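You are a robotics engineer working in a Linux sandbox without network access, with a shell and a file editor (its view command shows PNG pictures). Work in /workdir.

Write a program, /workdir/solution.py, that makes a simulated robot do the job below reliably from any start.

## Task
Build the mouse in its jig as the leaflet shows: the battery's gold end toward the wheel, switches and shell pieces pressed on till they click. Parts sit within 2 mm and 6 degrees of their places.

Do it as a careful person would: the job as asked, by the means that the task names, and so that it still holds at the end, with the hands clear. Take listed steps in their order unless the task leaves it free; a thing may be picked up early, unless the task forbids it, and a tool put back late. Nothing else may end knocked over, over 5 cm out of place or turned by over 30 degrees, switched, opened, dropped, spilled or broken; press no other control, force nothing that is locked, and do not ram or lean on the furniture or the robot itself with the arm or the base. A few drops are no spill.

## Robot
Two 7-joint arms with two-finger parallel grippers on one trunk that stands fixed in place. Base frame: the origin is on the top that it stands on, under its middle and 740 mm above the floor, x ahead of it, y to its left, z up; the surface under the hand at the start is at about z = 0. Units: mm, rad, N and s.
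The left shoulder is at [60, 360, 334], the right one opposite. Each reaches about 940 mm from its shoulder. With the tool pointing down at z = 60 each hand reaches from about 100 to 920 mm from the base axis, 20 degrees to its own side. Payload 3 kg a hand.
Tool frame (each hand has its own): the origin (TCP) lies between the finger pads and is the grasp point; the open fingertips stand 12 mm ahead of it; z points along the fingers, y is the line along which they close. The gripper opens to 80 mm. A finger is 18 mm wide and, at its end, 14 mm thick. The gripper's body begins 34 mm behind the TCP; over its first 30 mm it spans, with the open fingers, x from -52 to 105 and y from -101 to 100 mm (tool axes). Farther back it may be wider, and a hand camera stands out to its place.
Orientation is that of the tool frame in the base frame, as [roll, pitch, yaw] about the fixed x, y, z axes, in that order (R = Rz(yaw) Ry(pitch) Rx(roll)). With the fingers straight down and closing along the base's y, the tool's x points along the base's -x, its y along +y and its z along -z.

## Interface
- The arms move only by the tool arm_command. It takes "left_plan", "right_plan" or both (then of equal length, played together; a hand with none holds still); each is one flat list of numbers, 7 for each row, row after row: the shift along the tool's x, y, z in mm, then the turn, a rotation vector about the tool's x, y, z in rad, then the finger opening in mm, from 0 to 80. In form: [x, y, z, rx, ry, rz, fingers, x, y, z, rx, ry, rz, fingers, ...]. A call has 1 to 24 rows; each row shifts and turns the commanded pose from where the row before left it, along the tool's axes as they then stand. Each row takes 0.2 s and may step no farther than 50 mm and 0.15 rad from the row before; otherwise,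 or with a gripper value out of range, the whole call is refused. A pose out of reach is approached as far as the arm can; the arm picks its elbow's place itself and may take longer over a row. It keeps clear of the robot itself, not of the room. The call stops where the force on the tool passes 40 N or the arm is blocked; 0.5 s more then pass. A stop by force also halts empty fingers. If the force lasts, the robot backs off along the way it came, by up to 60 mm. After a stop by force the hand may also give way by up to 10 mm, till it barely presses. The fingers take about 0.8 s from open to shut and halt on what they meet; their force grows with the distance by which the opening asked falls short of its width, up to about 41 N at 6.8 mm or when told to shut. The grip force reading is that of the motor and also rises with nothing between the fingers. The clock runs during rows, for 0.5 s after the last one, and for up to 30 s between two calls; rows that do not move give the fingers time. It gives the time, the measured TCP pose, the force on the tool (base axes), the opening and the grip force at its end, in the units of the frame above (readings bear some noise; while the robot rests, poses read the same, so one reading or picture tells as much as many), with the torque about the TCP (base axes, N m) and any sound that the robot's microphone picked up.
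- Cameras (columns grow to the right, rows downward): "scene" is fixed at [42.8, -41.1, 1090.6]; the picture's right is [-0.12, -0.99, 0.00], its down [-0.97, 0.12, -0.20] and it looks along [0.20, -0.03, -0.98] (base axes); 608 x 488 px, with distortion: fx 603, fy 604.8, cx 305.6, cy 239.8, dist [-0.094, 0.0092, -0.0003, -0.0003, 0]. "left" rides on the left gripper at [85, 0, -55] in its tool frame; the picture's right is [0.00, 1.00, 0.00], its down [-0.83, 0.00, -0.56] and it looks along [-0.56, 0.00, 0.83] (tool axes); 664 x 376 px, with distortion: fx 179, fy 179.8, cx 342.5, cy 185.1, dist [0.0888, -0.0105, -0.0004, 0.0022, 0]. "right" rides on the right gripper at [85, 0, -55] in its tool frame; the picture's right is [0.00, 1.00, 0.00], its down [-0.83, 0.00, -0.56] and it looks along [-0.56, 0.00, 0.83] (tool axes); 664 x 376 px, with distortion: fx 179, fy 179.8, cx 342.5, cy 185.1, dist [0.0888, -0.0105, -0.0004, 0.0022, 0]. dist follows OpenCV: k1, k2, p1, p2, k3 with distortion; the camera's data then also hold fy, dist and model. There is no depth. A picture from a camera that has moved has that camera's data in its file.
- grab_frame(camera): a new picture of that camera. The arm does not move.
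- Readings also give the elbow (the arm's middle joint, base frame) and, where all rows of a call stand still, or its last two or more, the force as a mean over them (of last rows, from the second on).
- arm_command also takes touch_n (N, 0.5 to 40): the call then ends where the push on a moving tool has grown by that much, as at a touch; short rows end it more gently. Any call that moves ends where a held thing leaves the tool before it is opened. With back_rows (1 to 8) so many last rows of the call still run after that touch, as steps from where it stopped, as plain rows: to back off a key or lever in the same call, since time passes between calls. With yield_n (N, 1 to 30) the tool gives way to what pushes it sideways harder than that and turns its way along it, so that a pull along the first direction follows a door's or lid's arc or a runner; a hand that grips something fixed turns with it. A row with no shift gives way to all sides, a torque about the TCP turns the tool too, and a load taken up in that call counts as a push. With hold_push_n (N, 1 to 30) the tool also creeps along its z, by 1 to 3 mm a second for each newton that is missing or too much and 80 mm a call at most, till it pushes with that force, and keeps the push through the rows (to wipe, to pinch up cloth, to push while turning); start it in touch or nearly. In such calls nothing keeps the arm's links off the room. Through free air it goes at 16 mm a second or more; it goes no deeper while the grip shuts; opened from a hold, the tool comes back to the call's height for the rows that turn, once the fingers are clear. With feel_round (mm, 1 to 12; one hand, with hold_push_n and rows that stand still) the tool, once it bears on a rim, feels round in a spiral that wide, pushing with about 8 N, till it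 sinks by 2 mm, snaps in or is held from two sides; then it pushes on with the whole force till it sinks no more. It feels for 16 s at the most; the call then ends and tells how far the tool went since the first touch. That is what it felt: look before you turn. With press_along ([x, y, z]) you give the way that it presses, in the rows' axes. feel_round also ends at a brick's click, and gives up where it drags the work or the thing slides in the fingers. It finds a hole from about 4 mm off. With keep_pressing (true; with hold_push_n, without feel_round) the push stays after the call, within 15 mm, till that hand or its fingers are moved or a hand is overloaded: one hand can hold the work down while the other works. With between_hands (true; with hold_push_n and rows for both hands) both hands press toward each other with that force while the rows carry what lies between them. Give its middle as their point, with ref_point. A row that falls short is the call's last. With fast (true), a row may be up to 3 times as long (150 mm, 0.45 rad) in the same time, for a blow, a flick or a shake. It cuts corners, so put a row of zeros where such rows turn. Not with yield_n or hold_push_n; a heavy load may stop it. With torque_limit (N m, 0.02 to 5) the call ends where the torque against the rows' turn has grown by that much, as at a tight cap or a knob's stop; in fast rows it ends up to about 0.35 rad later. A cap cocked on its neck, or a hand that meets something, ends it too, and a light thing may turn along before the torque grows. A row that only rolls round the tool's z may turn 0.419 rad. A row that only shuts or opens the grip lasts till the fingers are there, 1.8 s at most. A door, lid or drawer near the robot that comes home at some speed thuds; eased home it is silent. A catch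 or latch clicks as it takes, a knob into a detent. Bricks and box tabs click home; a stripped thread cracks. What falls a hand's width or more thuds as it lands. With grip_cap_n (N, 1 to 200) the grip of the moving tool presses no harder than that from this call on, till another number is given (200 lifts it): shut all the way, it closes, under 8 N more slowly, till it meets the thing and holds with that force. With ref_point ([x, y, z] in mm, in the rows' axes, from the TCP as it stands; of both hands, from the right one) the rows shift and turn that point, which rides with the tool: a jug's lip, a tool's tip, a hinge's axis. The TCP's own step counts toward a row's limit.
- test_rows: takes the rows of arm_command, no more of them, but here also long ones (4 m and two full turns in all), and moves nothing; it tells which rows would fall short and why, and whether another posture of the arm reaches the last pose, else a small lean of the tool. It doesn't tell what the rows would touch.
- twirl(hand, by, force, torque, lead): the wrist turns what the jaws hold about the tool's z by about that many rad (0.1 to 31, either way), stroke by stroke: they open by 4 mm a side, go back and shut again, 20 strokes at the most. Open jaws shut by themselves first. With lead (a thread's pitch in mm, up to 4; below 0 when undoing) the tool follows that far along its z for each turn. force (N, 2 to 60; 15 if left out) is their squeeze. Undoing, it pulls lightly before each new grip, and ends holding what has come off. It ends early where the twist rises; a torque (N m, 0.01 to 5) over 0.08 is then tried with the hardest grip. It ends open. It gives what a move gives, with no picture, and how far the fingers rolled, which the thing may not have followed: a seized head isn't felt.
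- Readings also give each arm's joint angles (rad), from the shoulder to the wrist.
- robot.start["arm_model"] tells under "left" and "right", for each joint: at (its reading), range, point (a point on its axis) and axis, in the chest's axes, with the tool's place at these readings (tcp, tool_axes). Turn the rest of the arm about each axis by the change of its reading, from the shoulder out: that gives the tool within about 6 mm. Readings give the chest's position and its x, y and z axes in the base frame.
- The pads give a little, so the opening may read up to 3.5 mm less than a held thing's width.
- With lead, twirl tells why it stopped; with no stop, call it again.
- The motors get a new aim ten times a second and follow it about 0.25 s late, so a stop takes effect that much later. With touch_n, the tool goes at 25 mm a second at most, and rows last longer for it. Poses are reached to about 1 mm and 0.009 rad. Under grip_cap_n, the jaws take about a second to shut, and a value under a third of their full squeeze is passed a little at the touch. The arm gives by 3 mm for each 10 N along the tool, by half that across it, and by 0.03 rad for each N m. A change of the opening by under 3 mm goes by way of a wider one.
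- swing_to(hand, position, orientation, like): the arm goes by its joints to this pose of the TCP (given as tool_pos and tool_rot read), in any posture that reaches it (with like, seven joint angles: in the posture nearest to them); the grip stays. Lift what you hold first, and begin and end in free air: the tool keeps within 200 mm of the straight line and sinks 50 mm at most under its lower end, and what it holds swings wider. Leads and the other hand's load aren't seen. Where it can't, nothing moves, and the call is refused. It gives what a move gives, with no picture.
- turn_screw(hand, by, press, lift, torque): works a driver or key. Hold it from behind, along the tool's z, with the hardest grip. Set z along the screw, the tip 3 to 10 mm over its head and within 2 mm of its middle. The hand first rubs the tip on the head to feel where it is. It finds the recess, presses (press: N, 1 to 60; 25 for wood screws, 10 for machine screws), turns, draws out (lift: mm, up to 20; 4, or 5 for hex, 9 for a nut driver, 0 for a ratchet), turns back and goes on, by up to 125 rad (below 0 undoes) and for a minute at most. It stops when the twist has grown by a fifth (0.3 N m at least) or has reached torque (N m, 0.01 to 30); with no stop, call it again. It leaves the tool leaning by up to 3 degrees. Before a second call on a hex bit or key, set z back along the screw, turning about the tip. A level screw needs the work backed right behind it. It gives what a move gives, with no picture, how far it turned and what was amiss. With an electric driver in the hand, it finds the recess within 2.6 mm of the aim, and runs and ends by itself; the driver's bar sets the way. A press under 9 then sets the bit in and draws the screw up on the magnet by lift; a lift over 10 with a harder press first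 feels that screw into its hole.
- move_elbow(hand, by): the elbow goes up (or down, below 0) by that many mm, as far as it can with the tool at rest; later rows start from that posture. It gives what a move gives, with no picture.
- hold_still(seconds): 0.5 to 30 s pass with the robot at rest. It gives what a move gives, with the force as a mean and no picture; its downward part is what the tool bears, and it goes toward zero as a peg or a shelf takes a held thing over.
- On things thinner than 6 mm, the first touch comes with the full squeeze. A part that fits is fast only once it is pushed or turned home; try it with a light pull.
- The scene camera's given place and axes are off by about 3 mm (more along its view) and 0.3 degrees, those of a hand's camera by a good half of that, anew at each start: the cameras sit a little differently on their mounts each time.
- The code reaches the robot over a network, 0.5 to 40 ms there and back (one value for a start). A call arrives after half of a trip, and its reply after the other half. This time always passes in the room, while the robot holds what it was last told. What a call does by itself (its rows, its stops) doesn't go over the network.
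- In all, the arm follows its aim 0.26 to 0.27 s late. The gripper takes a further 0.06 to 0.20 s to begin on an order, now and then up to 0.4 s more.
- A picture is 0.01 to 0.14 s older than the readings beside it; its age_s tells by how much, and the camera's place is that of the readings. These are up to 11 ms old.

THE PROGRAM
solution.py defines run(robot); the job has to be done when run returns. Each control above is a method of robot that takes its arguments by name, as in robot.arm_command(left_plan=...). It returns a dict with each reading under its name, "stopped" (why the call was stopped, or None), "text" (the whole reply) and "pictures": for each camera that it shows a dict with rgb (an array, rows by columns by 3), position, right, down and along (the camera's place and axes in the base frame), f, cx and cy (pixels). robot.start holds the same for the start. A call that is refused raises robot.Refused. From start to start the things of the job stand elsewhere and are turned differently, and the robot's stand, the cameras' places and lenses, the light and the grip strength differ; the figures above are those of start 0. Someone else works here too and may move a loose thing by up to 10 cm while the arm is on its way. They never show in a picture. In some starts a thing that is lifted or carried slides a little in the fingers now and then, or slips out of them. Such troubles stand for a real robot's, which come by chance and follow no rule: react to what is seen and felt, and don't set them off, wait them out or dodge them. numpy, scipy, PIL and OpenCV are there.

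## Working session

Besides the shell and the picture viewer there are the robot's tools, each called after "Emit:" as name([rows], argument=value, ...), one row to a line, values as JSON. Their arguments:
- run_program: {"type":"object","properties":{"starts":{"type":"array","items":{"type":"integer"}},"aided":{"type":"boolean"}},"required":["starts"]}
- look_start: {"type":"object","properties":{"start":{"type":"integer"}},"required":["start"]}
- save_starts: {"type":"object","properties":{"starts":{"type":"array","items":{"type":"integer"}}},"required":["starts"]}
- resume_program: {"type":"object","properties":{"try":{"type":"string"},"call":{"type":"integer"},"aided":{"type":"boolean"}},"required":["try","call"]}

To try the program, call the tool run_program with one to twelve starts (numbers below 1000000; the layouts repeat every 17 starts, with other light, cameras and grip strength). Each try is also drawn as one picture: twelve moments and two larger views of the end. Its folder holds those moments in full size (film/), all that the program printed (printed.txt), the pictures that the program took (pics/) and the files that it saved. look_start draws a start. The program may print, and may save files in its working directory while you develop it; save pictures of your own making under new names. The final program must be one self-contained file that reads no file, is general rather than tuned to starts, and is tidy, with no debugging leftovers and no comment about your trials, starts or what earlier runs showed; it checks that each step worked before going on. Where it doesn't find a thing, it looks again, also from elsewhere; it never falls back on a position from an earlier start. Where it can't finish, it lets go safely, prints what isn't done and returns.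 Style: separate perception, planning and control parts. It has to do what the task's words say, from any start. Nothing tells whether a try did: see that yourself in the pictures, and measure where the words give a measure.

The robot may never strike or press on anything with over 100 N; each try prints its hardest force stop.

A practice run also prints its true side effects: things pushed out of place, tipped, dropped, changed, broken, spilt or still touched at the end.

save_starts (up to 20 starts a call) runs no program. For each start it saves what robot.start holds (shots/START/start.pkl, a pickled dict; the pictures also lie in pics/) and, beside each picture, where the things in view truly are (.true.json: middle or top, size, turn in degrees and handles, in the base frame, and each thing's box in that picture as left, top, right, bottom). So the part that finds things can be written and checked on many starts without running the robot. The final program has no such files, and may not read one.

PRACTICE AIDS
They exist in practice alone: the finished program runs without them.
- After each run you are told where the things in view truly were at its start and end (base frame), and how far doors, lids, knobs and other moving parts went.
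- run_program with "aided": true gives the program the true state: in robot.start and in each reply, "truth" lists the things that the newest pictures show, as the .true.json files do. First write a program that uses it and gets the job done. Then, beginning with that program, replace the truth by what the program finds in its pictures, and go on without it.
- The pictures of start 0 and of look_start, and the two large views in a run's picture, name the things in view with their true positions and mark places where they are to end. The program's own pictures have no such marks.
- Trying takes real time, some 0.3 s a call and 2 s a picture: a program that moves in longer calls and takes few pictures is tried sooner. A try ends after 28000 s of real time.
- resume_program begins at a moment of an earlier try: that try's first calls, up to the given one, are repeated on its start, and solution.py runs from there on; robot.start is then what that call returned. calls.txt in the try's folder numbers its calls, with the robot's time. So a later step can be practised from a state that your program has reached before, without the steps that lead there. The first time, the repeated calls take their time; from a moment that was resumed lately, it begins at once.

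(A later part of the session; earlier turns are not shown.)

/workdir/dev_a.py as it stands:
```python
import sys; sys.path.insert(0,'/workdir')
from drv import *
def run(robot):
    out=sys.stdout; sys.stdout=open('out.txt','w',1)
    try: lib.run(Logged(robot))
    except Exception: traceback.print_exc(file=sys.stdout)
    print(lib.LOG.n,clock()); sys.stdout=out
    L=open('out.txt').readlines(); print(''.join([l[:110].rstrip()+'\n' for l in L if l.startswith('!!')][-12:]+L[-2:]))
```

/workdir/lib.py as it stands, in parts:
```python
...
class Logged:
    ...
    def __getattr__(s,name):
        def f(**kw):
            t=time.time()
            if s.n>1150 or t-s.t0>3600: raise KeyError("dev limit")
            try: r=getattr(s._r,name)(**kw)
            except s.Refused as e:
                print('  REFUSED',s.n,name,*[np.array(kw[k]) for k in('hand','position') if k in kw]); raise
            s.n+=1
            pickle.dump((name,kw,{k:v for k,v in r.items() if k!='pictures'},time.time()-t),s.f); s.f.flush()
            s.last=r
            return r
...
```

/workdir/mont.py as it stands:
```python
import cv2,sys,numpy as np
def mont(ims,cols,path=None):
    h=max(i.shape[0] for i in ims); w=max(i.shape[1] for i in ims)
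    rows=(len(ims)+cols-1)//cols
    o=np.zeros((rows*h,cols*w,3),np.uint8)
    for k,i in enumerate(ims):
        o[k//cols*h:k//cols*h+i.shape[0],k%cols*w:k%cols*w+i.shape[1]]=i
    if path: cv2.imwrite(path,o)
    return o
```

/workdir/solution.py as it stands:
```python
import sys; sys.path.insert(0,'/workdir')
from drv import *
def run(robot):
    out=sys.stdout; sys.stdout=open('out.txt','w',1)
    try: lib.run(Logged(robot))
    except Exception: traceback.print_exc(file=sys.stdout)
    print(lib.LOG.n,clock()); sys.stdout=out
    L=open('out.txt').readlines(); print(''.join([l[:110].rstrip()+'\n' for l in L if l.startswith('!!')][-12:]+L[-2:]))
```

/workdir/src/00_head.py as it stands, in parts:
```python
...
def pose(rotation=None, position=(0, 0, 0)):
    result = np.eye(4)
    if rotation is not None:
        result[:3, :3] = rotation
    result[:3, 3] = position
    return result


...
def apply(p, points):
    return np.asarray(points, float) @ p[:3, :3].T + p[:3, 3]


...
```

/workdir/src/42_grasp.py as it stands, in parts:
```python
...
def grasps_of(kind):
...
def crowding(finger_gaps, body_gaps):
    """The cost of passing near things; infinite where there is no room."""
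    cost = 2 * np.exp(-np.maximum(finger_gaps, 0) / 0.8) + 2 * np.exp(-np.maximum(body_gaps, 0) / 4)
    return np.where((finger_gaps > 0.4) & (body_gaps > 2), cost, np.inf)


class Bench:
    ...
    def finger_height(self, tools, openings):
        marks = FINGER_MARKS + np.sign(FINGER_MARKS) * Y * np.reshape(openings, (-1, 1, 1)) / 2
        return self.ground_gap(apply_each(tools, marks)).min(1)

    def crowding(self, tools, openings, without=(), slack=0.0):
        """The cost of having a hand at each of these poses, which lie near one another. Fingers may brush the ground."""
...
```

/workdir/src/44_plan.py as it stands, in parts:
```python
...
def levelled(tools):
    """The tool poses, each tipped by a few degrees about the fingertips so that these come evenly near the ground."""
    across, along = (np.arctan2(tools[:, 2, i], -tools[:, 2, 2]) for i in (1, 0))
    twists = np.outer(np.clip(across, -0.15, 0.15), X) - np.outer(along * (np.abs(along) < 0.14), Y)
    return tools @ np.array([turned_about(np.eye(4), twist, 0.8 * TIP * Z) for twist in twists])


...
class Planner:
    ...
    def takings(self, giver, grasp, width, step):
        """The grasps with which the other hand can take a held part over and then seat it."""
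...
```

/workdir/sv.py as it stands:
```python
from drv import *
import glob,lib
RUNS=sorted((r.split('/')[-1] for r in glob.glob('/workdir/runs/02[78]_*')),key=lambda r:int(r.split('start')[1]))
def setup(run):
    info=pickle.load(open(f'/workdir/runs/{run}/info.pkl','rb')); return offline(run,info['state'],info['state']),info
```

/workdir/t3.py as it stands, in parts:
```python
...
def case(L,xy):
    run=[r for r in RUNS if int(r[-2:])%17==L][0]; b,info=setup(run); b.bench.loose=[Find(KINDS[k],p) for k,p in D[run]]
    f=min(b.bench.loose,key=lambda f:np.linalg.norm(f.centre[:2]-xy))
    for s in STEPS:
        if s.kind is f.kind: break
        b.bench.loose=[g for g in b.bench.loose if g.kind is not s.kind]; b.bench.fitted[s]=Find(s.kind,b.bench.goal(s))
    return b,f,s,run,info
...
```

```bash
cd /workdir && cat > t5.py <<'EOF'
from t3 import *
b,f,s,run,info=case(4,(436,-79))
G=grasps_of(KEY); tools=levelled(f.pose@G.poses); m=np.flatnonzero((tools[:,2,2]<-.8)&(G.widths<3))
for i in m[::2]:
    g=G.poses[i]; print(g[:3,3],g[:3,2],g[:3,0],round(G.costs[i],1),'h',b.bench.finger_height(tools[i:i+1],6).round(1),b.bench.crowding(tools[i:i+1],6,[f]).round(1),[b.planner.takings(b.arms[0],G.poses[j],G.widths[i],s).costs.min().round(1) for j in (i,i+1)]) if b.bench.finger_height(tools[i:i+1],6)>-1.5 else 0
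print(apply(f.pose,KEY.shape.vertices)[:,2].min(), b.bench.jig[2,3])
EOF
python t5.py
```

```text
[-11.06   0.     4.96] [0.87 0.   0.5 ] [ 0.5   0.   -0.87] 0.6 h [-0.6] [inf] [np.float64(0.9), np.float64(2.2)]
[-10.7    0.     7.83] [0.97 0.   0.26] [ 0.26  0.   -0.97] 0.6 h [-0.1] [inf] [np.float64(0.9), np.float64(inf)]
[-8.  0.  5.] [1. 0. 0.] [ 0.  0. -1.] 0.4 h [-0.6] [inf] [np.float64(1.1), np.float64(inf)]
[-8.   0.  -0.5] [1. 0. 0.] [ 0.  0. -1.] 0.7 h [-1.1] [inf] [np.float64(0.9), np.float64(inf)]
[-8.   0.  10.5] [1. 0. 0.] [ 0.  0. -1.] 0.6 h [-0.1] [inf] [np.float64(1.5), np.float64(inf)]
[-9.6  0.   5. ] [1. 0. 0.] [ 0.  0. -1.] 0.5 h [1.] [inf] [np.float64(1.1), np.float64(inf)]
[-9.6  0.  -0.5] [1. 0. 0.] [ 0.  0. -1.] 0.8 h [0.5] [inf] [np.float64(0.9), np.float64(inf)]
[-9.6  0.  10.5] [1. 0. 0.] [ 0.  0. -1.] 0.6 h [1.5] [inf] [np.float64(1.5), np.float64(inf)]
[-9.15  0.    1.76] [ 0.97  0.   -0.26] [-0.26  0.   -0.97] 0.6 h [-1.1] [inf] [np.float64(inf), np.float64(inf)]
[-9.27  0.    7.48] [ 0.97  0.   -0.26] [-0.26  0.   -0.97] 0.4 h [-0.5] [inf] [np.float64(inf), np.float64(inf)]
[-10.7    0.     2.17] [ 0.97  0.   -0.26] [-0.26  0.   -0.97] 0.7 h [0.4] [inf] [np.float64(inf), np.float64(inf)]
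[-7.85  0.   12.8 ] [ 0.97  0.   -0.26] [-0.26  0.   -0.97] 0.5 h [-1.4] [inf] [np.float64(inf), np.float64(inf)]
[-11.06   0.     5.04] [ 0.87  0.   -0.5 ] [-0.5   0.   -0.87] 0.7 h [-0.3] [inf] [np.float64(inf), np.float64(inf)]
[-9.27  0.    9.52] [0.97 0.   0.26] [ 0.26  0.   -0.97] 0.3 h [-1.3] [inf] [np.float64(1.1), np.float64(inf)]
[-8.  0. 12.] [1. 0. 0.] [ 0.  0. -1.] 0.3 h [0.] [inf] [np.float64(2.2), np.float64(inf)]
[-8.   0.   6.5] [1. 0. 0.] [ 0.  0. -1.] 0.6 h [-0.5] [inf] [np.float64(1.2), np.float64(inf)]
[-9.6  0.  12. ] [1. 0. 0.] [ 0.  0. -1.] 0.4 h [1.6] [inf] [np.float64(1.9), np.float64(inf)]
[-9.6  0.   6.5] [1. 0. 0.] [ 0.  0. -1.] 0.7 h [1.1] [inf] [np.float64(1.2), np.float64(inf)]
[-7.73  0.   14.07] [ 0.97  0.   -0.26] [-0.26  0.   -0.97] 0.3 h [-1.4] [inf] [np.float64(inf), np.float64(inf)]
[-9.15  0.    8.76] [ 0.97  0.   -0.26] [-0.26  0.   -0.97] 0.6 h [-0.5] [inf] [np.float64(inf), np.float64(inf)]
[-9.27  0.   14.48] [ 0.97  0.   -0.26] [-0.26  0.   -0.97] 0.3 h [0.2] [1.2] [np.float64(inf), np.float64(inf)]
[-10.7    0.     9.17] [ 0.97  0.   -0.26] [-0.26  0.   -0.97] 0.6 h [1.1] [inf] [np.float64(inf), np.float64(inf)]
[-9.68  0.   11.24] [ 0.87  0.   -0.5 ] [-0.5   0.   -0.87] 0.5 h [-1.1] [inf] [np.float64(inf), np.float64(inf)]
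[-11.06   0.    12.04] [ 0.87  0.   -0.5 ] [-0.5   0.   -0.87] 0.6 h [0.4] [inf] [np.float64(inf), np.float64(inf)]
11.995949237988714 12.00806282112728
```

```bash
cd /workdir && tail -qn1 runs/029_*/out.txt; sed -i 's/s.n>1150 or t-s.t0>3600/s.n>1400 or t-s.t0>7000/' lib.py; cp dev_a.py solution.py; df -h /workdir | tail -1; du -sh runs; free -m | head -2
```

```text
664 [1733s cpu 502s]
159 [399s cpu 101s]
309 [510s cpu 72s]
3281 [6551s cpu 1475s]
/dev/vda        252G  3.0G   79G   4% /
1.4G	runs
               total        used        free      shared  buff/cache   available
Mem:            3984         314        3612          13         291        3670
```

Emit:
run_program(starts=[41,42,43,44,45,46,47,48], aided=true)

```text
start 41: the program ran to its end; ended at 1232 s after 717 calls; force stops 1, the hardest at 40 N; side effects: none; picture: runs/030_start41/film.png
truly, at the start (base frame, mm): sensor lens middle [399.0, -112.0, 20.0], turned 22.0 degrees; mouse circuit board middle [147.0, 111.0, 9.0], turned 57.0 degrees; steel weight middle [404.0, -276.0, 19.0], turned -179.0 degrees; steel weight middle [438.0, -191.0, 19.0], turned -94.0 degrees; scroll wheel middle [305.0, 50.0, 26.0], turned -90.0 degrees; mouse battery middle [145.0, -188.0, 7.0], turned 170.0 degrees; red microswitch middle [192.0, -25.0, 17.0], turned -97.0 degrees; nose strip middle [388.0, -172.0, 16.0], turned -63.0 degrees; orange speed key middle [224.0, -195.0, 16.0], turned 105.0 degrees; left mouse button middle [464.0, 53.0, 20.0], turned -59.0 degrees; right mouse button middle [431.0, -73.0, 20.0], turned 3.0 degrees; teal palm cover middle [229.0, 163.0, 29.0], turned 10.0 degrees; mouse leaflet middle [625.0, -35.0, 133.0], turned -90.0 degrees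; brown work board middle [350.0, -35.0, 15.0], turned -90.0 degrees; grey mouse base middle [300.0, -35.0, 19.0], turned -90.0 degrees
truly, at the end (base frame, mm): sensor lens middle [311.0, -34.0, 25.0], turned 94.0 degrees; mouse circuit board middle [346.0, -60.0, 31.0], turned -95.0 degrees; steel weight middle [277.0, -53.0, 22.0], turned -58.0 degrees; steel weight middle [274.0, -20.0, 25.0], turned 13.0 degrees; scroll wheel middle [471.0, 26.0, 24.0], turned 118.0 degrees; mouse battery middle [272.0, -38.0, 28.0], turned -87.0 degrees; red microswitch middle [355.0, -71.0, 21.0], turned -95.0 degrees; red microswitch middle [357.0, -47.0, 30.0], turned 86.0 degrees; nose strip middle [373.0, -36.0, 16.0], turned -84.0 degrees; orange speed key middle [335.0, -62.0, 39.0], turned -94.0 degrees; left mouse button middle [463.0, 53.0, 20.0], turned -59.0 degrees; right mouse button middle [431.0, -73.0, 20.0], turned 3.0 degrees; teal palm cover middle [228.0, 163.0, 29.0], turned 10.0 degrees
!! 288 it did not go into its seat
!! 482 it does not sit in its place
!! 609 it does not sit in its place
!! 624 it is no longer where it was seen
!! 640 the fingers missed it
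!! 654 it slipped out of the fingers
!! 673 the fingers missed it
!! 689 the fingers missed it
!! 701 the left arm stopped in a swing: stopped (left hand): the force on the tool passed its limit at 40 N (t
Stopped at the nose strip: the fingers missed it. Not fitted: nose strip, left button, right button, palm cover.
711 [1481s cpu 314s]

start 42: the program ran to its end; ended at 1333 s after 792 calls; force stops 0; side effects: none; picture: runs/030_start42/film.png
truly, at the start (base frame, mm): sensor lens middle [408.0, -113.0, 20.0], turned -174.0 degrees; mouse circuit board middle [477.0, 111.0, 21.0], turned -28.0 degrees; steel weight middle [424.0, -217.0, 19.0], turned -85.0 degrees; steel weight middle [245.0, -168.0, 19.0], turned 66.0 degrees; scroll wheel middle [305.0, 50.0, 26.0], turned -90.0 degrees; mouse battery middle [161.0, -170.0, 7.0], turned -33.0 degrees; red microswitch middle [377.0, 88.0, 17.0], turned 124.0 degrees; red microswitch middle [426.0, 196.0, 17.0], turned -150.0 degrees; nose strip middle [377.0, -299.0, 16.0], turned -132.0 degrees; orange speed key middle [237.0, -310.0, 16.0], turned -8.0 degrees; left mouse button middle [420.0, -237.0, 21.0], turned 37.0 degrees; right mouse button middle [326.0, -108.0, 20.0], turned -142.0 degrees; teal palm cover middle [184.0, -10.0, 22.0], turned -153.0 degrees; mouse leaflet middle [635.0, -31.0, 133.0], turned -90.0 degrees; brown work board middle [350.0, -35.0, 15.0], turned -90.0 degrees; grey mouse base middle [300.0, -35.0, 19.0], turned -90.0 degrees
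truly, at the end (base frame, mm): scroll wheel middle [335.0, -36.0, 37.0], turned -90.0 degrees; orange speed key middle [314.0, -36.0, 37.0], turned -90.0 degrees; left mouse button middle [331.0, -19.0, 33.0], turned -89.0 degrees; right mouse button middle [331.0, -52.0, 33.0], turned -90.0 degrees; teal palm cover middle [275.0, -36.0, 33.0], turned -89.0 degrees
!! 681 it slid in the fingers
!! 745 it slid in the fingers
The mouse is built.
784 [1431s cpu 186s]

start 43: the program ran to its end; ended at 634 s after 412 calls; force stops 0; side effects: none; picture: runs/030_start43/film.png
truly, at the start (base frame, mm): sensor lens middle [389.0, 213.0, 20.0], turned -22.0 degrees; mouse circuit board middle [442.0, 124.0, 21.0], turned 168.0 degrees; steel weight middle [221.0, -147.0, 19.0], turned 47.0 degrees; steel weight middle [421.0, -81.0, 19.0], turned -22.0 degrees; scroll wheel middle [305.0, 50.0, 26.0], turned -90.0 degrees; mouse battery middle [200.0, -94.0, 19.0], turned 119.0 degrees; red microswitch middle [309.0, -138.0, 17.0], turned -143.0 degrees; red microswitch middle [345.0, 256.0, 17.0], turned 103.0 degrees; nose strip middle [202.0, -202.0, 16.0], turned -115.0 degrees; orange speed key middle [154.0, -186.0, 2.0], turned -7.0 degrees; left mouse button middle [359.0, -188.0, 20.0], turned 130.0 degrees; right mouse button middle [204.0, -271.0, 20.0], turned -7.0 degrees; teal palm cover middle [258.0, 129.0, 29.0], turned -119.0 degrees; mouse leaflet middle [629.0, -59.0, 133.0], turned -90.0 degrees; brown work board middle [350.0, -35.0, 15.0], turned -90.0 degrees; grey mouse base middle [300.0, -35.0, 19.0], turned -90.0 degrees
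truly, at the end (base frame, mm): sensor lens middle [312.0, -34.0, 22.0], turned -90.0 degrees; mouse circuit board middle [326.0, -34.0, 30.0], turned -89.0 degrees; steel weight middle [221.0, -147.0, 19.0], turned 47.0 degrees; steel weight middle [421.0, -81.0, 19.0], turned -22.0 degrees; scroll wheel middle [335.0, -33.0, 37.0], turned -90.0 degrees; mouse battery middle [277.0, -33.0, 24.0], turned -90.0 degrees; red microswitch middle [338.0, -46.0, 27.0], turned 90.0 degrees; red microswitch middle [337.0, -21.0, 27.0], turned 91.0 degrees; nose strip middle [202.0, -202.0, 16.0], turned -115.0 degrees; orange speed key middle [154.0, -186.0, 2.0], turned -7.0 degrees; left mouse button middle [359.0, -188.0, 20.0], turned 130.0 degrees; right mouse button middle [204.0, -271.0, 20.0], turned -7.0 degrees; teal palm cover middle [258.0, 129.0, 29.0], turned -119.0 degrees
!! 306 it does not sit in its place
!! 325 the fingers missed it
!! 339 the fingers missed it
!! 353 the fingers missed it
!! 367 the fingers missed it
!! 381 the fingers missed it
!! 395 the fingers missed it
Stopped at the battery: the fingers missed it. Not fitted: battery, weight, weight, speed key, nose strip, left button, right button, palm cover.
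410 [667s cpu 124s]

start 44: the program ran to its end; ended at 1408 s after 816 calls; force stops 0; side effects: none; picture: runs/030_start44/film.png
truly, at the start (base frame, mm): sensor lens middle [305.0, 186.0, 20.0], turned -20.0 degrees; mouse circuit board middle [363.0, 220.0, 21.0], turned -105.0 degrees; steel weight middle [255.0, -208.0, 19.0], turned -88.0 degrees; scroll wheel middle [255.0, 50.0, 26.0], turned -90.0 degrees; mouse battery middle [404.0, -127.0, 19.0], turned 101.0 degrees; nose strip middle [305.0, -324.0, 16.0], turned -23.0 degrees; orange speed key middle [345.0, -62.0, 16.0], turned -131.0 degrees; left mouse button middle [265.0, 263.0, 20.0], turned -131.0 degrees; right mouse button middle [359.0, -200.0, 20.0], turned 59.0 degrees; teal palm cover middle [410.0, -25.0, 28.0], turned -147.0 degrees; mouse leaflet middle [577.0, -55.0, 133.0], turned -89.0 degrees
truly, at the end (base frame, mm): sensor lens middle [261.0, -35.0, 22.0], turned -91.0 degrees; mouse circuit board middle [275.0, -35.0, 30.0], turned -90.0 degrees; steel weight middle [226.0, -18.0, 22.0], turned -90.0 degrees; steel weight middle [225.0, -52.0, 22.0], turned -103.0 degrees; scroll wheel middle [290.0, -36.0, 34.0], turned -90.0 degrees; mouse battery middle [225.0, -35.0, 22.0], turned -91.0 degrees; red microswitch middle [287.0, -23.0, 27.0], turned -90.0 degrees; red microswitch middle [287.0, -48.0, 27.0], turned -90.0 degrees; nose strip middle [332.0, -52.0, 16.0], turned 138.0 degrees; orange speed key middle [263.0, -35.0, 37.0], turned -91.0 degrees; left mouse button middle [264.0, 263.0, 20.0], turned -131.0 degrees; right mouse button middle [359.0, -200.0, 20.0], turned 59.0 degrees; teal palm cover middle [409.0, -25.0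, 28.0], turned -147.0 degrees
!! 518 it does not sit in its place
!! 709 it does not sit in its place
!! 729 the fingers missed it
!! 739 it is no longer where it was seen
!! 754 the fingers missed it
!! 764 it is no longer where it was seen
!! 780 the fingers missed it
!! 794 the fingers missed it
Stopped at the nose strip: the fingers missed it. Not fitted: nose strip, left button, right button, palm cover.
810 [1601s cpu 348s]

start 45: the program ran to its end; ended at 885 s after 493 calls; force stops 0; side effects: none; picture: runs/030_start45/film.png
truly, at the start (base frame, mm): sensor lens middle [122.0, -46.0, 8.0], turned -137.0 degrees; mouse circuit board middle [242.0, 272.0, 21.0], turned -165.0 degrees; steel weight middle [416.0, 18.0, 19.0], turned 75.0 degrees; scroll wheel middle [255.0, 50.0, 26.0], turned -90.0 degrees; mouse battery middle [162.0, 192.0, 19.0], turned -59.0 degrees; nose strip middle [366.0, 21.0, 16.0], turned 171.0 degrees; orange speed key middle [406.0, -91.0, 16.0], turned -145.0 degrees; left mouse button middle [346.0, -201.0, 20.0], turned -49.0 degrees; right mouse button middle [335.0, -87.0, 20.0], turned -76.0 degrees; teal palm cover middle [333.0, 235.0, 28.0], turned -136.0 degrees; mouse leaflet middle [578.0, -57.0, 133.0], turned -90.0 degrees; brown work board middle [300.0, -35.0, 15.0], turned -90.0 degrees; grey mouse base middle [250.0, -35.0, 19.0], turned -90.0 degrees
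truly, at the end (base frame, mm): sensor lens middle [122.0, -46.0, 8.0], turned -137.0 degrees; mouse circuit board middle [242.0, 272.0, 21.0], turned -165.0 degrees; steel weight middle [416.0, 18.0, 19.0], turned 75.0 degrees; scroll wheel middle [255.0, 50.0, 26.0], turned -90.0 degrees; mouse battery middle [162.0, 192.0, 19.0], turned -59.0 degrees; red microswitch middle [239.0, 148.0, 17.0], turned 132.0 degrees; nose strip middle [366.0, 21.0, 16.0], turned 171.0 degrees; orange speed key middle [406.0, -91.0, 16.0], turned -145.0 degrees; left mouse button middle [346.0, -201.0, 20.0], turned -49.0 degrees; right mouse button middle [335.0, -87.0, 20.0], turned -76.0 degrees; teal palm cover middle [333.0, 235.0, 28.0], turned -136.0 degrees
!! 152 the fingers missed it
Stopped at the lens: it was not found. Not fitted: lens, circuit board, switch, switch, wheel, battery, weight, weight, speed key, nose strip, left button, right button, palm cover.
491 [1168s cpu 386s]

start 46: the program ran to its end; ended at 1308 s after 748 calls; force stops 0; side effects: none; picture: runs/030_start46/film.png
truly, at the start (base frame, mm): sensor lens middle [385.0, -224.0, 20.0], turned -85.0 degrees; mouse circuit board middle [449.0, -22.0, 21.0], turned 170.0 degrees; steel weight middle [335.0, -122.0, 19.0], turned 129.0 degrees; steel weight middle [210.0, -266.0, 19.0], turned -4.0 degrees; scroll wheel middle [305.0, 50.0, 26.0], turned -90.0 degrees; mouse battery middle [374.0, -288.0, 19.0], turned -153.0 degrees; red microswitch middle [382.0, -10.0, 17.0], turned -93.0 degrees; red microswitch middle [372.0, 138.0, 17.0], turned -166.0 degrees; nose strip middle [146.0, -128.0, 4.0], turned 54.0 degrees; orange speed key middle [155.0, -24.0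, 2.0], turned -156.0 degrees; left mouse button middle [486.0, 121.0, 20.0], turned -1.0 degrees; right mouse button middle [209.0, 71.0, 20.0], turned 44.0 degrees; teal palm cover middle [260.0, 232.0, 28.0], turned 101.0 degrees; mouse leaflet middle [625.0, -35.0, 133.0], turned -90.0 degrees; brown work board middle [350.0, -35.0, 15.0], turned -90.0 degrees; grey mouse base middle [300.0, -35.0, 19.0], turned -90.0 degrees
truly, at the end (base frame, mm): sensor lens middle [311.0, -35.0, 22.0], turned -90.0 degrees; mouse circuit board middle [325.0, -35.0, 30.0], turned -90.0 degrees; steel weight middle [275.0, -18.0, 22.0], turned 76.0 degrees; steel weight middle [275.0, -52.0, 22.0], turned -104.0 degrees; scroll wheel middle [349.0, -35.0, 36.0], turned -91.0 degrees; mouse battery middle [275.0, -35.0, 21.0], turned -90.0 degrees; red microswitch middle [336.0, -22.0, 27.0], turned -90.0 degrees; red microswitch middle [336.0, -48.0, 27.0], turned -90.0 degrees; nose strip middle [146.0, -128.0, 4.0], turned 54.0 degrees; orange speed key middle [315.0, -36.0, 30.0], turned -91.0 degrees; left mouse button middle [486.0, 121.0, 20.0], turned -1.0 degrees; right mouse button middle [209.0, 71.0, 20.0], turned 44.0 degrees; teal palm cover middle [260.0, 232.0, 28.0], turned 101.0 degrees
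!! 381 it does not sit in its place
!! 434 it does not sit in its place
!! 488 it does not sit in its place
!! 515 it slipped out of the fingers
!! 540 it slipped out of the fingers
!! 629 it does not sit in its place
!! 685 it does not sit in its place
Stopped at the speed key: it does not sit in its place. Not fitted: speed key, nose strip, left button, right button, palm cover.
742 [1518s cpu 257s]

start 47: the program ran to its end; ended at 1863 s after 958 calls; force stops 1, the hardest at 40 N; side effects: none; picture: runs/030_start47/film.png
truly, at the start (base frame, mm): sensor lens middle [320.0, -256.0, 20.0], turned 101.0 degrees; mouse circuit board middle [113.0, 16.0, 9.0], turned -58.0 degrees; steel weight middle [395.0, -130.0, 19.0], turned 52.0 degrees; steel weight middle [226.0, -340.0, 19.0], turned 158.0 degrees; scroll wheel middle [255.0, 50.0, 26.0], turned -90.0 degrees; mouse battery middle [225.0, 78.0, 19.0], turned 167.0 degrees; nose strip middle [364.0, -106.0, 16.0], turned -88.0 degrees; left mouse button middle [346.0, 220.0, 20.0], turned 121.0 degrees; right mouse button middle [118.0, -130.0, 21.0], turned -74.0 degrees; teal palm cover middle [363.0, -52.0, 28.0], turned 93.0 degrees; mouse leaflet middle [585.0, -22.0, 133.0], turned -90.0 degrees; brown work board middle [300.0, -35.0, 15.0], turned -90.0 degrees; grey mouse base middle [250.0, -35.0, 19.0], turned -90.0 degrees
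truly, at the end (base frame, mm): sensor lens middle [261.0, -36.0, 22.0], turned 90.0 degrees; mouse circuit board middle [275.0, -36.0, 30.0], turned -90.0 degrees; steel weight middle [226.0, -52.0, 22.0], turned 178.0 degrees; steel weight middle [225.0, -19.0, 22.0], turned -163.0 degrees; scroll wheel middle [290.0, -36.0, 35.0], turned 90.0 degrees; mouse battery middle [224.0, -35.0, 22.0], turned 89.0 degrees; red microswitch middle [286.0, -48.0, 27.0], turned 90.0 degrees; nose strip middle [364.0, -106.0, 16.0], turned -88.0 degrees; orange speed key middle [267.0, -35.0, 28.0], turned -90.0 degrees; left mouse button middle [346.0, 220.0, 20.0], turned 121.0 degrees; right mouse button middle [118.0, -130.0, 21.0], turned -74.0 degrees; teal palm cover middle [363.0, -52.0, 28.0], turned 93.0 degrees
!! 336 it did not go into its seat
!! 517 it does not sit in its place
!! 567 the left arm stopped in a swing: stopped (left hand): the force on the tool passed its limit at 40 N (t
!! 639 it does not sit in its place
!! 702 it does not sit in its place
!! 754 it does not sit in its place
!! 806 it does not sit in its place
!! 890 it does not sit in its place
Stopped at the speed key: it does not sit in its place. Not fitted: speed key, nose strip, left button, right button, palm cover.
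955 [1888s cpu 361s]

start 48: the program ran to its end; ended at 1376 s after 819 calls; force stops 0; side effects: none; picture: runs/030_start48/film.png
truly, at the start (base frame, mm): sensor lens middle [253.0, -324.0, 20.0], turned 23.0 degrees; mouse circuit board middle [375.0, 161.0, 21.0], turned 106.0 degrees; steel weight middle [108.0, -13.0, 7.0], turned 7.0 degrees; steel weight middle [307.0, -19.0, 19.0], turned 136.0 degrees; scroll wheel middle [255.0, 0.0, 26.0], turned -90.0 degrees; mouse battery middle [393.0, -183.0, 19.0], turned 20.0 degrees; red microswitch middle [214.0, -277.0, 17.0], turned 96.0 degrees; red microswitch middle [215.0, 219.0, 17.0], turned 168.0 degrees; nose strip middle [175.0, -211.0, 16.0], turned -46.0 degrees; orange speed key middle [343.0, -118.0, 16.0], turned -173.0 degrees; left mouse button middle [347.0, -66.0, 20.0], turned -167.0 degrees; right mouse button middle [384.0, 84.0, 20.0], turned 6.0 degrees; teal palm cover middle [161.0, 90.0, 27.0], turned 79.0 degrees; mouse leaflet middle [575.0, -85.0, 133.0], turned -90.0 degrees; brown work board middle [300.0, -85.0, 15.0], turned -90.0 degrees; grey mouse base middle [250.0, -85.0, 19.0], turned -90.0 degrees
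truly, at the end (base frame, mm): mouse circuit board middle [276.0, -84.0, 30.0], turned -90.0 degrees; scroll wheel middle [284.0, -83.0, 37.0], turned -90.0 degrees; red microswitch middle [287.0, -97.0, 27.0], turned -90.0 degrees; nose strip middle [302.0, -84.0, 27.0], turned -89.0 degrees; orange speed key middle [263.0, -84.0, 37.0], turned -89.0 degrees; left mouse button middle [281.0, -67.0, 33.0], turned -90.0 degrees; right mouse button middle [281.0, -101.0, 33.0], turned -90.0 degrees; teal palm cover middle [225.0, -84.0, 33.0], turned -89.0 degrees
The mouse is built.
814 [1451s cpu 212s]
```

```bash
cd /workdir; grep -v -e examined -e calibrated runs/030_start41/out.txt | cut -c1-200 | sed -n '1,150p'
```

```text
  REFUSED 28 swing_to right [ 298.3  -139.06  103.73]
125 lens  [250s cpu 46s]
  again 0.76 0.14 cost 1.6
  grasp left [ 0.   -0.2  -0.08] [0.1 0.  0. ] width 3.8 of 4.8 [-0.2  0.   0.1]
  held 1 [-0.24  0.24 -0.21] [0.5 0.3 0.1] 5 0.16 3.8
  hover 138 left [ 0.13 -0.01 22.02] [   0.  -179.7   -0.1]
  held 1 [-0.22  0.08 -0.23] [-0.1  0.3  0.3] 23 0.77 3.8
   poke [-0.37 -0.23  0.67] False 3.8
  base 148 [ 0.05 -0.41 -0.02] [-0.  -0.  -0.1] 1.83 placed [-0.14  0.79 -0.24] [-1.3  0.1 -0.7] 1.02 true [-0.4 -0.2  0.1] yaw 89.0 tilt 0
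148 circuit board  [280s cpu 49s]
  again 1.03 0.09 cost 1.4
  grasp right [ 0.1  -0.19  0.4 ] [-0.2  0.   0. ] width 13.9 of 14.3 [ 0.  -0.2  0.7]
  held 1 [-0.43  0.05 -0.1 ] [-0.1  0.9 -0.3] 215 1.13 13.9
  hover 161 right [ 0.05 33.99 22.  ] [ 126.9 -126.9    0.2]
  held 1 [-0.26  0.04 -0.26] [ 0.1  1.  -0.1] 202 1.06 13.9
   poke [ 0.04  0.33 -0.6 ] False 13.9
  base 171 [ 0.2  -0.58 -0.04] [-0.  -0.   0.2] 1.69 placed [-0.04  0.12  0.09] [-0.7 -0.2  0.1] 1.26 true [ 0.7  0.  -0.5] yaw -90.0 tilt 0
171 switch  [321s cpu 53s]
  again 0.89 0.09 cost 2.0
  grasp right [ 0.4  -0.34 -0.44] [-0.   0.1 -0. ] width 4.8 of 13.2 [ 0.7 -0.3  1.6]
  laid 183 [401.   4.  17.] [ 1.05 -0.59 -1.25] [-0.1 -0.  -0.1] [-0.01  0.01  1.  ]
  again 0.82 0.1 cost 2.8
  grasp right [-0.04  0.54  0.19] [-0.1 -0.1  0. ] width 12.1 of 12.7 [-0.4  0.6 -0.5]
  held 1 [0.04 0.1  0.15] [-0.1 -0.3  0.1] 30 0.8 12.1
  hover 202 right [-6.26  0.2  16.37] [178.8   0.    2.3]
  held 1 [0.15 0.14 0.24] [ 0.1 -0.1 -0. ] 21 0.65 12.1
   poke [-0.42  0.05  0.06] True 12.1
  base 212 [ 0.21 -0.66 -0.05] [-0. -0. -0.] 1.55 placed [-0.39 -0.3  -0.23] [ 0.9 -2.1 -0. ] 1.01 true [-0.1  0.7 -0.2] yaw 90.0 tilt 0
212 switch  [373s cpu 59s]
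  again 0.86 0.08 cost 3.1
  grasp left [ 0.09  0.11 -0.58] [ 0.1  0.1 -0.1] width 11.9 of 12.7 [ 0.5 -0.4  0.2]
  held 1 [-0.01  0.06  0.03] [-0.1  0.3  0.1] 30 0.9 11.9
  hover 224 left [-5.61  0.04 15.62] [179.7  -0.    2.3]
  held 1 [0.11 0.1  0.18] [-0.1 -0.2  0.2] 21 0.75 11.9
   poke [ 0.47 -0.18  0.  ] True 11.9
  base 234 [ 0.1   0.42 -0.08] [-0.  0. -0.] 1.6 placed [ 0.38 -0.11 -0.5 ] [ 0.3  1.6 -1. ] 0.98 true [-0.3 -0.5  0.1] yaw -91.0 tilt 0
234 wheel  [397s cpu 63s]
  review 240 [-0.19  1.98 -0.31] [11.7 -0.  -2.9] 0.7
  again 0.4 0.12 cost 1.6
  grasp left [ 0.14 -0.12 -0.44] [-0.2 -0.1 -0.1] width 6.3 of 7.2 [0.9 0.  0.5]
  held 1 [0.1  1.   0.09] [-0.3 -0.1  0.5] 17 0.45 6.3
  hover 251 left [-1.37  0.1  16.57] [122.9 122.9   9.6]
  held 1 [0.06 1.07 0.05] [-0.1 -0.   0.2] 23 0.63 6.3
   poke [ 0.38  0.11 13.89] False 6.3
   poke [ 0.48  0.01 13.59] False 6.3
   poke [ 0.68  0.21 13.59] False 6.3
   poke [-0.02 -0.14 13.79] False 6.3
   poke [ 0.26  0.41 13.69] False 6.4
   poke [-0.34  0.31 13.79] False 6.4
   poke [-0.64 -1.07 13.59] False 6.4
   poke [-0.34 -0.34 13.49] False 6.4
   poke [-0.04 -0.99 13.29] False 6.4
   poke [-0.34  1.01 13.69] False 6.4
   poke [-0.84 -0.55 13.79] False 6.4
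   poke [ 0.09 -0.59 13.59] False 6.4
   poke [-0.22  1.11 13.39] False 6.4
   poke [-0.82  0.11 13.29] False 6.4
   poke [-0.02  0.31 13.19] False 6.4
   poke [-0.11 -0.59 13.49] False 6.4
   poke [ 0.98 -0.19 13.09] False 6.4
   poke [ 0.89 -0.49 13.29] False 6.3
!! 288 it did not go into its seat
289 wheel  [489s cpu 67s]
  held 3 [ 0.04  2.23 -0.72] [-3.6  0.1 -0.7] 45 1.07 6.3
  hover 306 left [-2.49  0.1  15.71] [125.6 124.1   5.7]
  held 1 [ 0.1  -0.47  0.13] [ 0.2 -0.1  0.9] 22 0.59 6.3
   poke [ 0.24 -0.12  1.34] False 6.3
  base 316 [ 0.2   0.7  -0.09] [-0.   0.  -0.1] 1.66 placed [ 0.74  0.05 -0.45] [ 0.  -1.7 -1.9] 1.01 true [ 0.1 -0.   0.7] yaw 89.0 tilt 18
316 battery  [532s cpu 71s]
  again 0.97 0.2 cost 3.3
  grasp left [ 0.03  0.45 -0.36] [ 0.2  0.1 -0.2] width 13.1 of 14.0 [ 0.1 -0.3  0.9]
  held 1 [ 0.1  -0.09  0.16] [-0.  -0.4 -0.3] 57 0.66 13.1
  hover 327 left [  0.7  -19.03   9.21] [ 125.3 -125.3   -5.3]
  held 1 [ 0.11 -0.07  0.13] [-0.  -0.9 -0.3] 61 0.7 13.1
   poke [ 0.51 -0.01  5.  ] False 13.1
  base 337 [ 0.41  0.51 -0.1 ] [-0.   0.  -0.1] 1.63 placed [ 0.39 -0.56 -0.15] [ 0.4 -0.  -0.3] 1.09 true [ 0.3 -0.4  0.6] yaw -91.0 tilt 2
337 weight  [561s cpu 76s]
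  again 0.97 0.12 cost 2.6
  grasp left [ 0.42 -0.15  0.52] [ 0.1 -0.  -0. ] width 9.4 of 10.9 [-0.7  0.9  0.2]
  held 1 [-0.03  0.34  0.02] [0.5 0.1 0. ] 15 0.76 9.4
  hover 348 left [ 0.29  0.01 15.53] [179.9  -0.    1.3]
  held 1 [-0.18  0.11 -0.13] [ 0.1 -0.1  0. ] 28 1.19 9.9
   poke [-0.04  0.08  1.26] False 9.9
  base 358 [ 0.51  0.83 -0.11] [-0.   0.   0.1] 1.68 placed [-0.04  1.12 -0.48] [ 1.5 -1.1 -0. ] 1.47 true [-0.5  0.7  1.1] yaw 8.0 tilt 0
358 weight  [591s cpu 82s]
  again 1.03 0.08 cost 2.6
  grasp left [ 0.15 -0.18  0.06] [-0.  0. -0.] width 9.4 of 10.9 [ 0.7 -0.9  1. ]
  held 1 [-0.07  0.14 -0.04] [ 0.3  0.2 -0. ] 13 0.69 9.4
  hover 369 left [-0.02  0.23 15.06] [ -46.4 -173.1    1.5]
  held 1 [-0.23 -0.24 -0.21] [-0.4 -0.  -0. ] 20 0.91 9.4
   poke [0.2  0.4  2.03] False 9.4
  base 379 [ 0.55  0.13 -0.12] [-0.  0. -0.] 1.71 placed [ 0.41  0.54 -0.77] [-2.7  2.5  0. ] 1.3 true [-0.1 -0.5  1.4] yaw -59.0 tilt 0
379 speed key  [623s cpu 89s]
  again 0.94 0.06 cost 3.8
  grasp left [ 0.19 -0.1   0.08] [ 0.  -0.1  0.1] width 1.4 of 2.1 [-0.8  0.5  0.4]
  REFUSED 394 swing_to left [324.57 111.31 134.34]
  held 3 [ 0.25  0.03 -0.9 ] [ 0.4 -3.5 -0.6] 36 0.89 1.4
  laid 406 [400.   4.  16.] [ 0.41 -0.68 -0.36] [-0.  -0.   0.1] [-1.    0.01  0.07]
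  again 0.91 0.14 cost 3.6
  grasp right [0.33 0.13 0.17] [ 0.  -0.  -0.1] width 1.3 of 2.1 [ 0.1 -0.5 -0.1]
  held 3 [ 0.16  0.74 -0.47] [-0.2  0.3 -0.5] 35 0.88 1.3
  held 2 [ 0.03 -0.2   0.02] [-0.  -1.   0.2] 21 0.7 1.3
  grasp left [ 0.22  0.22 -0.05] [ 0.2 -0.1  0. ] width 8.6 of 9.0 [-0.4 -0.9 -0.1]
  REFUSED 456 swing_to left [ 424.17 -116.43  166.69]
  held 3 [-0.77 -0.15  0.56] [ 0.7 -0.2 -0.1] 55 0.98 8.6
  hover 465 left [-0.13 -4.51 36.45] [127.1 126.9   1.1]
  held 1 [ 0.04 -0.    0.06] [-0.3  0.3  0.2] 38 0.68 8.6
   poke [-0.56  0.26 -1.23] False 8.6
   push [ 0.39 -0.65 -1.44] [ 0.1 -0.   0.1] False
  base 476 [ 0.31 -0.77 -0.14] [-0.   0.   0.2] 1.65 placed [ 0.54 -1.74  1.83] [15.9 -5.3  0.2] 0.34 true [ 3.  -0.3 -8.4] yaw -90.0 tilt 39
  base 482 [ 0.26 -0.75 -0.18] [-0.   0.   0.2] 1.57 placed [ 1.51 -3.75 -0.6 ] [11.4 -2.2  0.4] 0.22 true [ 5.   0.7 -5.9] yaw -90.0 tilt 39
!! 482 it does not sit in its place
483 speed key  [772s cpu 104s]
  in mouse 491 [(array([ 1., 16., 18.]), 1.03), (array([ 1., 16., 18.]), 1.03)]
  again 0.81 0.13 cost 1.2
  grasp left [ 0.02 -0.26 -0.06] [ 0.1 -0.1  0.1] width 9.3 of 9.0 [-0.2 -0.4 -0.5]
  held 3 [ 0.24 -0.1   0.23] [-0.2 -0.3  0.1] 45 0.91 9.3
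  REFUSED 512 swing_to left [316.59 -35.09 110.  ]
  hover 517 left [-0.05 -3.19 29.84] [109.8 110.6 -28.3]
  held 1 [0.06 0.04 0.12] [-0.1  0.   0.1] 39 0.76 9.3
   poke [ 0.12 -0.38 -0.08] True 9.3
  base 528 [ 0.55  0.76 -0.19] [-0.   0.   0.3] 1.54 placed [ 0.02 -2.32  0.1 ] [0.  0.6 0.4] 0.99 true [0.  0.4 0.4] yaw -89.0 tilt 0
528 nose strip  [947s cpu 132s]
  again 0.84 0.24 cost 7.2
  grasp right [ 0.52  0.07 -0.25] [-0.2 -0.1  0. ] width 8.5 of 9.4 [-0.2 -0.2 -0.4]
  REFUSED 538 swing_to right [417.99  64.9  152.46]
  held 3 [-0.07  0.46  0.04] [-0.6  4.7  0.5] 24 0.89 8.4
  held 2 [ 1.39 -0.16 -0.77] [-0.5 -4.7  0.2] 20 0.86 8.4
  REFUSED 559 swing_to left [ 428.11 -126.61  156.15]
  grasp left [0.29 0.11 0.15] [ 0.2  0.1 -0. ] width 8.9 of 9.4 [0.  0.1 0. ]
  held 3 [-0.5   0.32  0.05] [-0.5 -1.5  0. ] 32 1.08 8.6
  hover 580 left [-0.16 50.46 34.57] [-109.1 -109.5  -30.3]
  held 1 [-0.04 -0.09 -0.05] [-0.1 -0.1 -0. ] 20 1.03 8.6
   poke [-0.23  0.8   8.01] False 8.6
   push [ 0.46 -0.58  4.72] [-0.3 -0.4  0.2] False
  base 591 [ 0.33 -0.96 -0.2 ] [-0.   0.   0.1] 1.38 placed [-2.86 -0.4   2.36] [-5.7 12.   0.5] 0.68 true [ 22.4  -2.7 -13.1] yaw -91.0 tilt 107
   press [ 1.34  0.38 -4.32] [ 0.1 -0.1  0.1] False [ 0.01 58.7  35.92]
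  base 600 [ 0.24 -0.98 -0.21] [-0.   0.   0.7] 1.46 placed [-0.77  0.77  0.04] [-5.8  7.7 -0.8] 0.7 true [ 21.3  -1.2 -10.7] yaw -91.0 tilt 107
   press [ 1.07  0.42 -4.21] [-0.1 -0.1  0.1] False [ 0.08 58.7  35.92]
  base 609 [ 0.19 -1.53 -0.22] [-0.  -0.   0.2] 1.45 placed [-1.81  1.69 -2.25] [-12.4   8.8   4.8] 0.72 true [20.9 -1.8 -8.4] yaw -91.0 tilt 107
!! 609 it does not sit in its place
610 nose strip  [1167s cpu 143s]
  in mouse 619 [(array([12., 50., 10.]), 0.58), (array([ 7., 48., 18.]), 0.43)]
  in mouse 619 [(array([11., 48., 12.]), 0.56), (array([13., 46., 17.]), 0.4)]
  in mouse 619 [(array([-24.,  27.,  12.]), 0.61), (array([-19.,  26.,  17.]), 0.54)]
  in mouse 619 [(array([17., 43., 14.]), 0.62), (array([15., 42., 20.]), 0.45)]
  in mouse 619 [(array([-11.,  13.,  13.]), 0.45), (array([-12.,  12.,  19.]), 0.41)]
  in mouse 619 [(array([-20.,  13.,  13.]), 0.91), (array([-19.,  12.,  15.]), 0.88)]
  again 0.12 0.03 cost 2.8
!! 624 it is no longer where it was seen
```

```bash
cd /workdir && cat > ot.sh <<'EOF'
#!/bin/bash
# ot.sh RUN from to : lines of out.txt between step headers with call numbers in [from,to)
awk -v a=$2 -v b=$3 '/^[0-9]+ /{n=$1} n>=a && n<b' runs/$1/out.txt | grep -v REFUSED | sed -E 's/\[[0-9]+s cpu [0-9]+s\]//; s/ +/ /g; s/\[ /[/g; s/ \]/]/g; s/array//g' | cut -c1-170
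EOF
chmod +x ot.sh; echo 43; ./ot.sh 030_start43 250 330; echo 44; ./ot.sh 030_start44 440 731
```

```text
43
250 battery 
 again 0.86 0.53 cost 1.4
 grasp left [-0.19 -0.57 -0.51] [-0.1 0.1 0.1] width 12.6 of 14.0 [0.4 -1.3 -0.5]
 held 1 [-0.15 0.04 0.18] [0. 1.2 0.3] 69 0.79 12.6
 hover 261 left [-1.02 0.37 9.05] [-123.8 123.7 -6.4]
 held 1 [0.09 0.11 0.08] [0. -0.2 0.2] 79 0.89 12.6
 poke [-0.19 0.57 5.69] False 12.6
 base 271 [-0.87 0.84 -0.04] [0. -0. 0.5] 1.44 placed [-0.15 0.46 3.03] [7.6 -0. -0.2] 0.96 true [0. 0.1 -0.6] yaw -92.0 tilt 19
 base 276 [-0.92 0.88 -0.04] [0. -0. 0.4] 1.38 placed [-0.17 0.33 3.03] [7.1 -0. 0.1] 0.95 true [0.1 -0. -0.6] yaw -92.0 tilt 19
 press [0.04 -0.64 4.24] [-0. 0.1 -0.2] False [0. -24.7 28.6]
 base 285 [-0.94 0.97 -0.05] [0. -0. 0.7] 1.38 placed [-0.38 0.2 3.02] [6.7 -0. -0.7] 1.04 true [0.1 -0.1 -0.6] yaw -92.0 tilt 20
 base 291 [-0.88 0.87 -0.06] [0. -0. 0.6] 1.28 placed [-0.51 0.17 3.21] [6.9 0. -0.6] 1.0 true [0.3 -0.2 -0.8] yaw -92.0 tilt 20
 press [0.44 -0.39 4.05] [-0. -0.2 -0.2] False [-0. -24.7 28.6]
 base 300 [-0.76 0.92 -0.06] [0. -0. 0.7] 1.38 placed [-0.45 0.17 3.19] [6.9 0. -0.5] 1.03 true [0.2 0. -0.7] yaw -92.0 tilt 21
 base 306 [-0.82 0.89 -0.05] [0. -0. 0.7] 1.28 placed [-0.48 0.07 3.23] [6.9 -0. -0.6] 1.01 true [0.4 -0.1 -0.8] yaw -92.0 tilt 21
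!! 306 it does not sit in its place
307 battery 
 in mouse 316 [(([-0., -24., 13.]), 0.93), (([-1., -27., 18.]), 0.54)]
 again 0.89 0.22 cost 1.5
 grasp left [0.27 0.02 0.17] [0.1 -0.1 -0.] width 17.5 of 14.0 [-0.3 -0.1 0.6]
!! 325 the fingers missed it
325 battery 
 review 330 [-0.03 0.23 0.03] [0.1 0.4 -0.5] 0.94
 again 0.86 0.3 cost 1.4
 grasp left [-0.2 0.09 0.23] [-0.2 0.1 0.1] width 17.3 of 14.0 [-0.2 1.3 0.6]
!! 339 the fingers missed it
44
519 speed key 
 in mouse 527 [(([1., 16., 19.]), 1.05), (([1., 16., 19.]), 1.06)]
 again 0.54 0.22 cost 1.1
 grasp left [-0.26 -0.23 -0.01] [-0.1 -0.1 0.2] width 9.0 of 9.0 [0.3 -0.4 -0.5]
 held 3 [-0.05 -0.31 0.73] [-0.7 0.6 -0.2] 46 0.96 9.0
 laid 552 [340. 15. 26.] [-0.25 -0.12 -0.93] [0.2 -0.1 -0.2] [-0. 0. 1.]
 examined 560 [340. 15. 26.] 186 2 False ('speed key', ([331.7, 14.6, 14.5]), 1.05)
 again 0.9 0.25 cost 4.0
 grasp right [-0.02 -0.19 0.2] [-0.1 -0.1 0.2] width 5.2 of 5.8 [0.2 -0.3 0.9]
 held 3 [-0.22 0.05 0.31] [-0.2 -0.9 0.3] 47 0.88 5.2
 held 2 [0.28 -0.15 -0.41] [-0.2 1.2 0.4] 37 0.91 5.2
 grasp left [-0.14 -0.27 -0.14] [0. -0.1 -0.1] width 9.3 of 9.0 [-0.3 0. 0.1]
 held 3 [-0.44 -0.13 0.19] [0.6 -0.6 -0.4] 51 0.96 9.2
 hover 615 left [-0.01 -8.72 33.1] [-110.8 -109.6 -30.6]
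 held 1 [0. -0.12 0.02] [-0.2 0.3 0.3] 40 0.74 9.2
 poke [0.1 -1.59 -0.21] True 9.2
 base 626 [0.45 0.97 0.04] [-0. 0. -0.2] 1.39 placed [0.16 -2.44 0.21] [0.4 0.3 -1.2] 0.92 true [-0.2 -0.2 0.1] yaw -92.0 tilt 0
626 nose strip 
 again 0.45 0.12 cost 4.5
 grasp left [0.19 0.7 -0.45] [0.1 0. -0.1] width 8.9 of 9.4 [-0.2 0. 0.]
 held 3 [-0.15 -0.36 -0.26] [0.1 -4.7 2.1] 26 0.79 8.9
 held 2 [-0.58 0.03 -0.05] [-0.1 0.4 -0.2] 16 0.66 8.9
 grasp right [0.04 -0. 0.21] [-0.2 -0.1 -0.1] width 8.1 of 9.4 [0.6 0.2 -0.2]
 held 3 [0.01 0.05 0.36] [0. 2. -0.] 28 0.97 8.1
 hover 680 right [-0.06 56.78 32.94] [126.3 126.3 -2.1]
 held 1 [0.11 0.05 0.19] [0.1 -0.2 0.] 8 0.39 8.1
 poke [-0.02 0.44 8.2] False 8.1
 push [0.44 0.42 4.9] [0.1 0. -0.1] False
 base 691 [0.33 -0.94 0.03] [-0. 0. 0.5] 1.22 placed [0.94 2.54 -2.7] [-10.9 3.9 0.7] 0.54 true [29.6 -16. -8.3] yaw 138.0 tilt 87
 press [1.85 -0.19 -3.87] [0.2 -0.2 -0.2] False [0.06 58.7 35.92]
 base 700 [0.34 -0.98 0.03] [-0. 0. 0.] 1.27 placed [0.02 -0.4 2.31] [0.7 -11.2 2.2] 0.61 true [32.6 -16.4 -13.3] yaw 138.0 tilt 87
 press [1.88 0.14 -3.37] [0.2 -0. 0.] False [-0. 58.7 35.92]
 base 709 [0.12 -0.74 0.02] [-0. 0. 0.1] 1.2 placed [0.58 -0.59 3.91] [-1.3 -11.5 3.3] 0.53 true [32.5 -16.2 -14.9] yaw 138.0 tilt 87
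!! 709 it does not sit in its place
710 nose strip 
 in mouse 719 [(([5., 75., 13.]), 0.23), (([-5., 68., 22.]), 0.22)]
 in mouse 719 [(([-12., 48., 12.]), 0.62), (([-10., 34., 28.]), 0.3)]
 in mouse 719 [(([-22., 29., 14.]), 0.56), (([-22., 30., 17.]), 0.4)]
 in mouse 719 [(([25., 27., 12.]), 0.52), (([21., 26., 20.]), 0.42)]
 in mouse 719 [(([14., 14., 9.]), 0.58), (([13., 14., 21.]), 0.32)]
 in mouse 719 [(([-23., 12., 13.]), 0.68), (([-20., 13., 18.]), 0.62)]
 in mouse 719 [(([20., 11., 12.]), 0.8), (([20., 8., 16.]), 0.67)]
 again 0.95 0.18 cost 2.6
 grasp left [-0.4 -0.13 0.26] [-0. -0.2 -0.2] width 0.2 of 5.8 [0.7 0.4 -0.4]
!! 729 the fingers missed it
729 nose strip 
 review 735 [0.87 0.01 3.01] [-5.6 3.4 -3.7] 0.87
 again 0.24 0.25 cost 1.3
!! 739 it is no longer where it was seen
```

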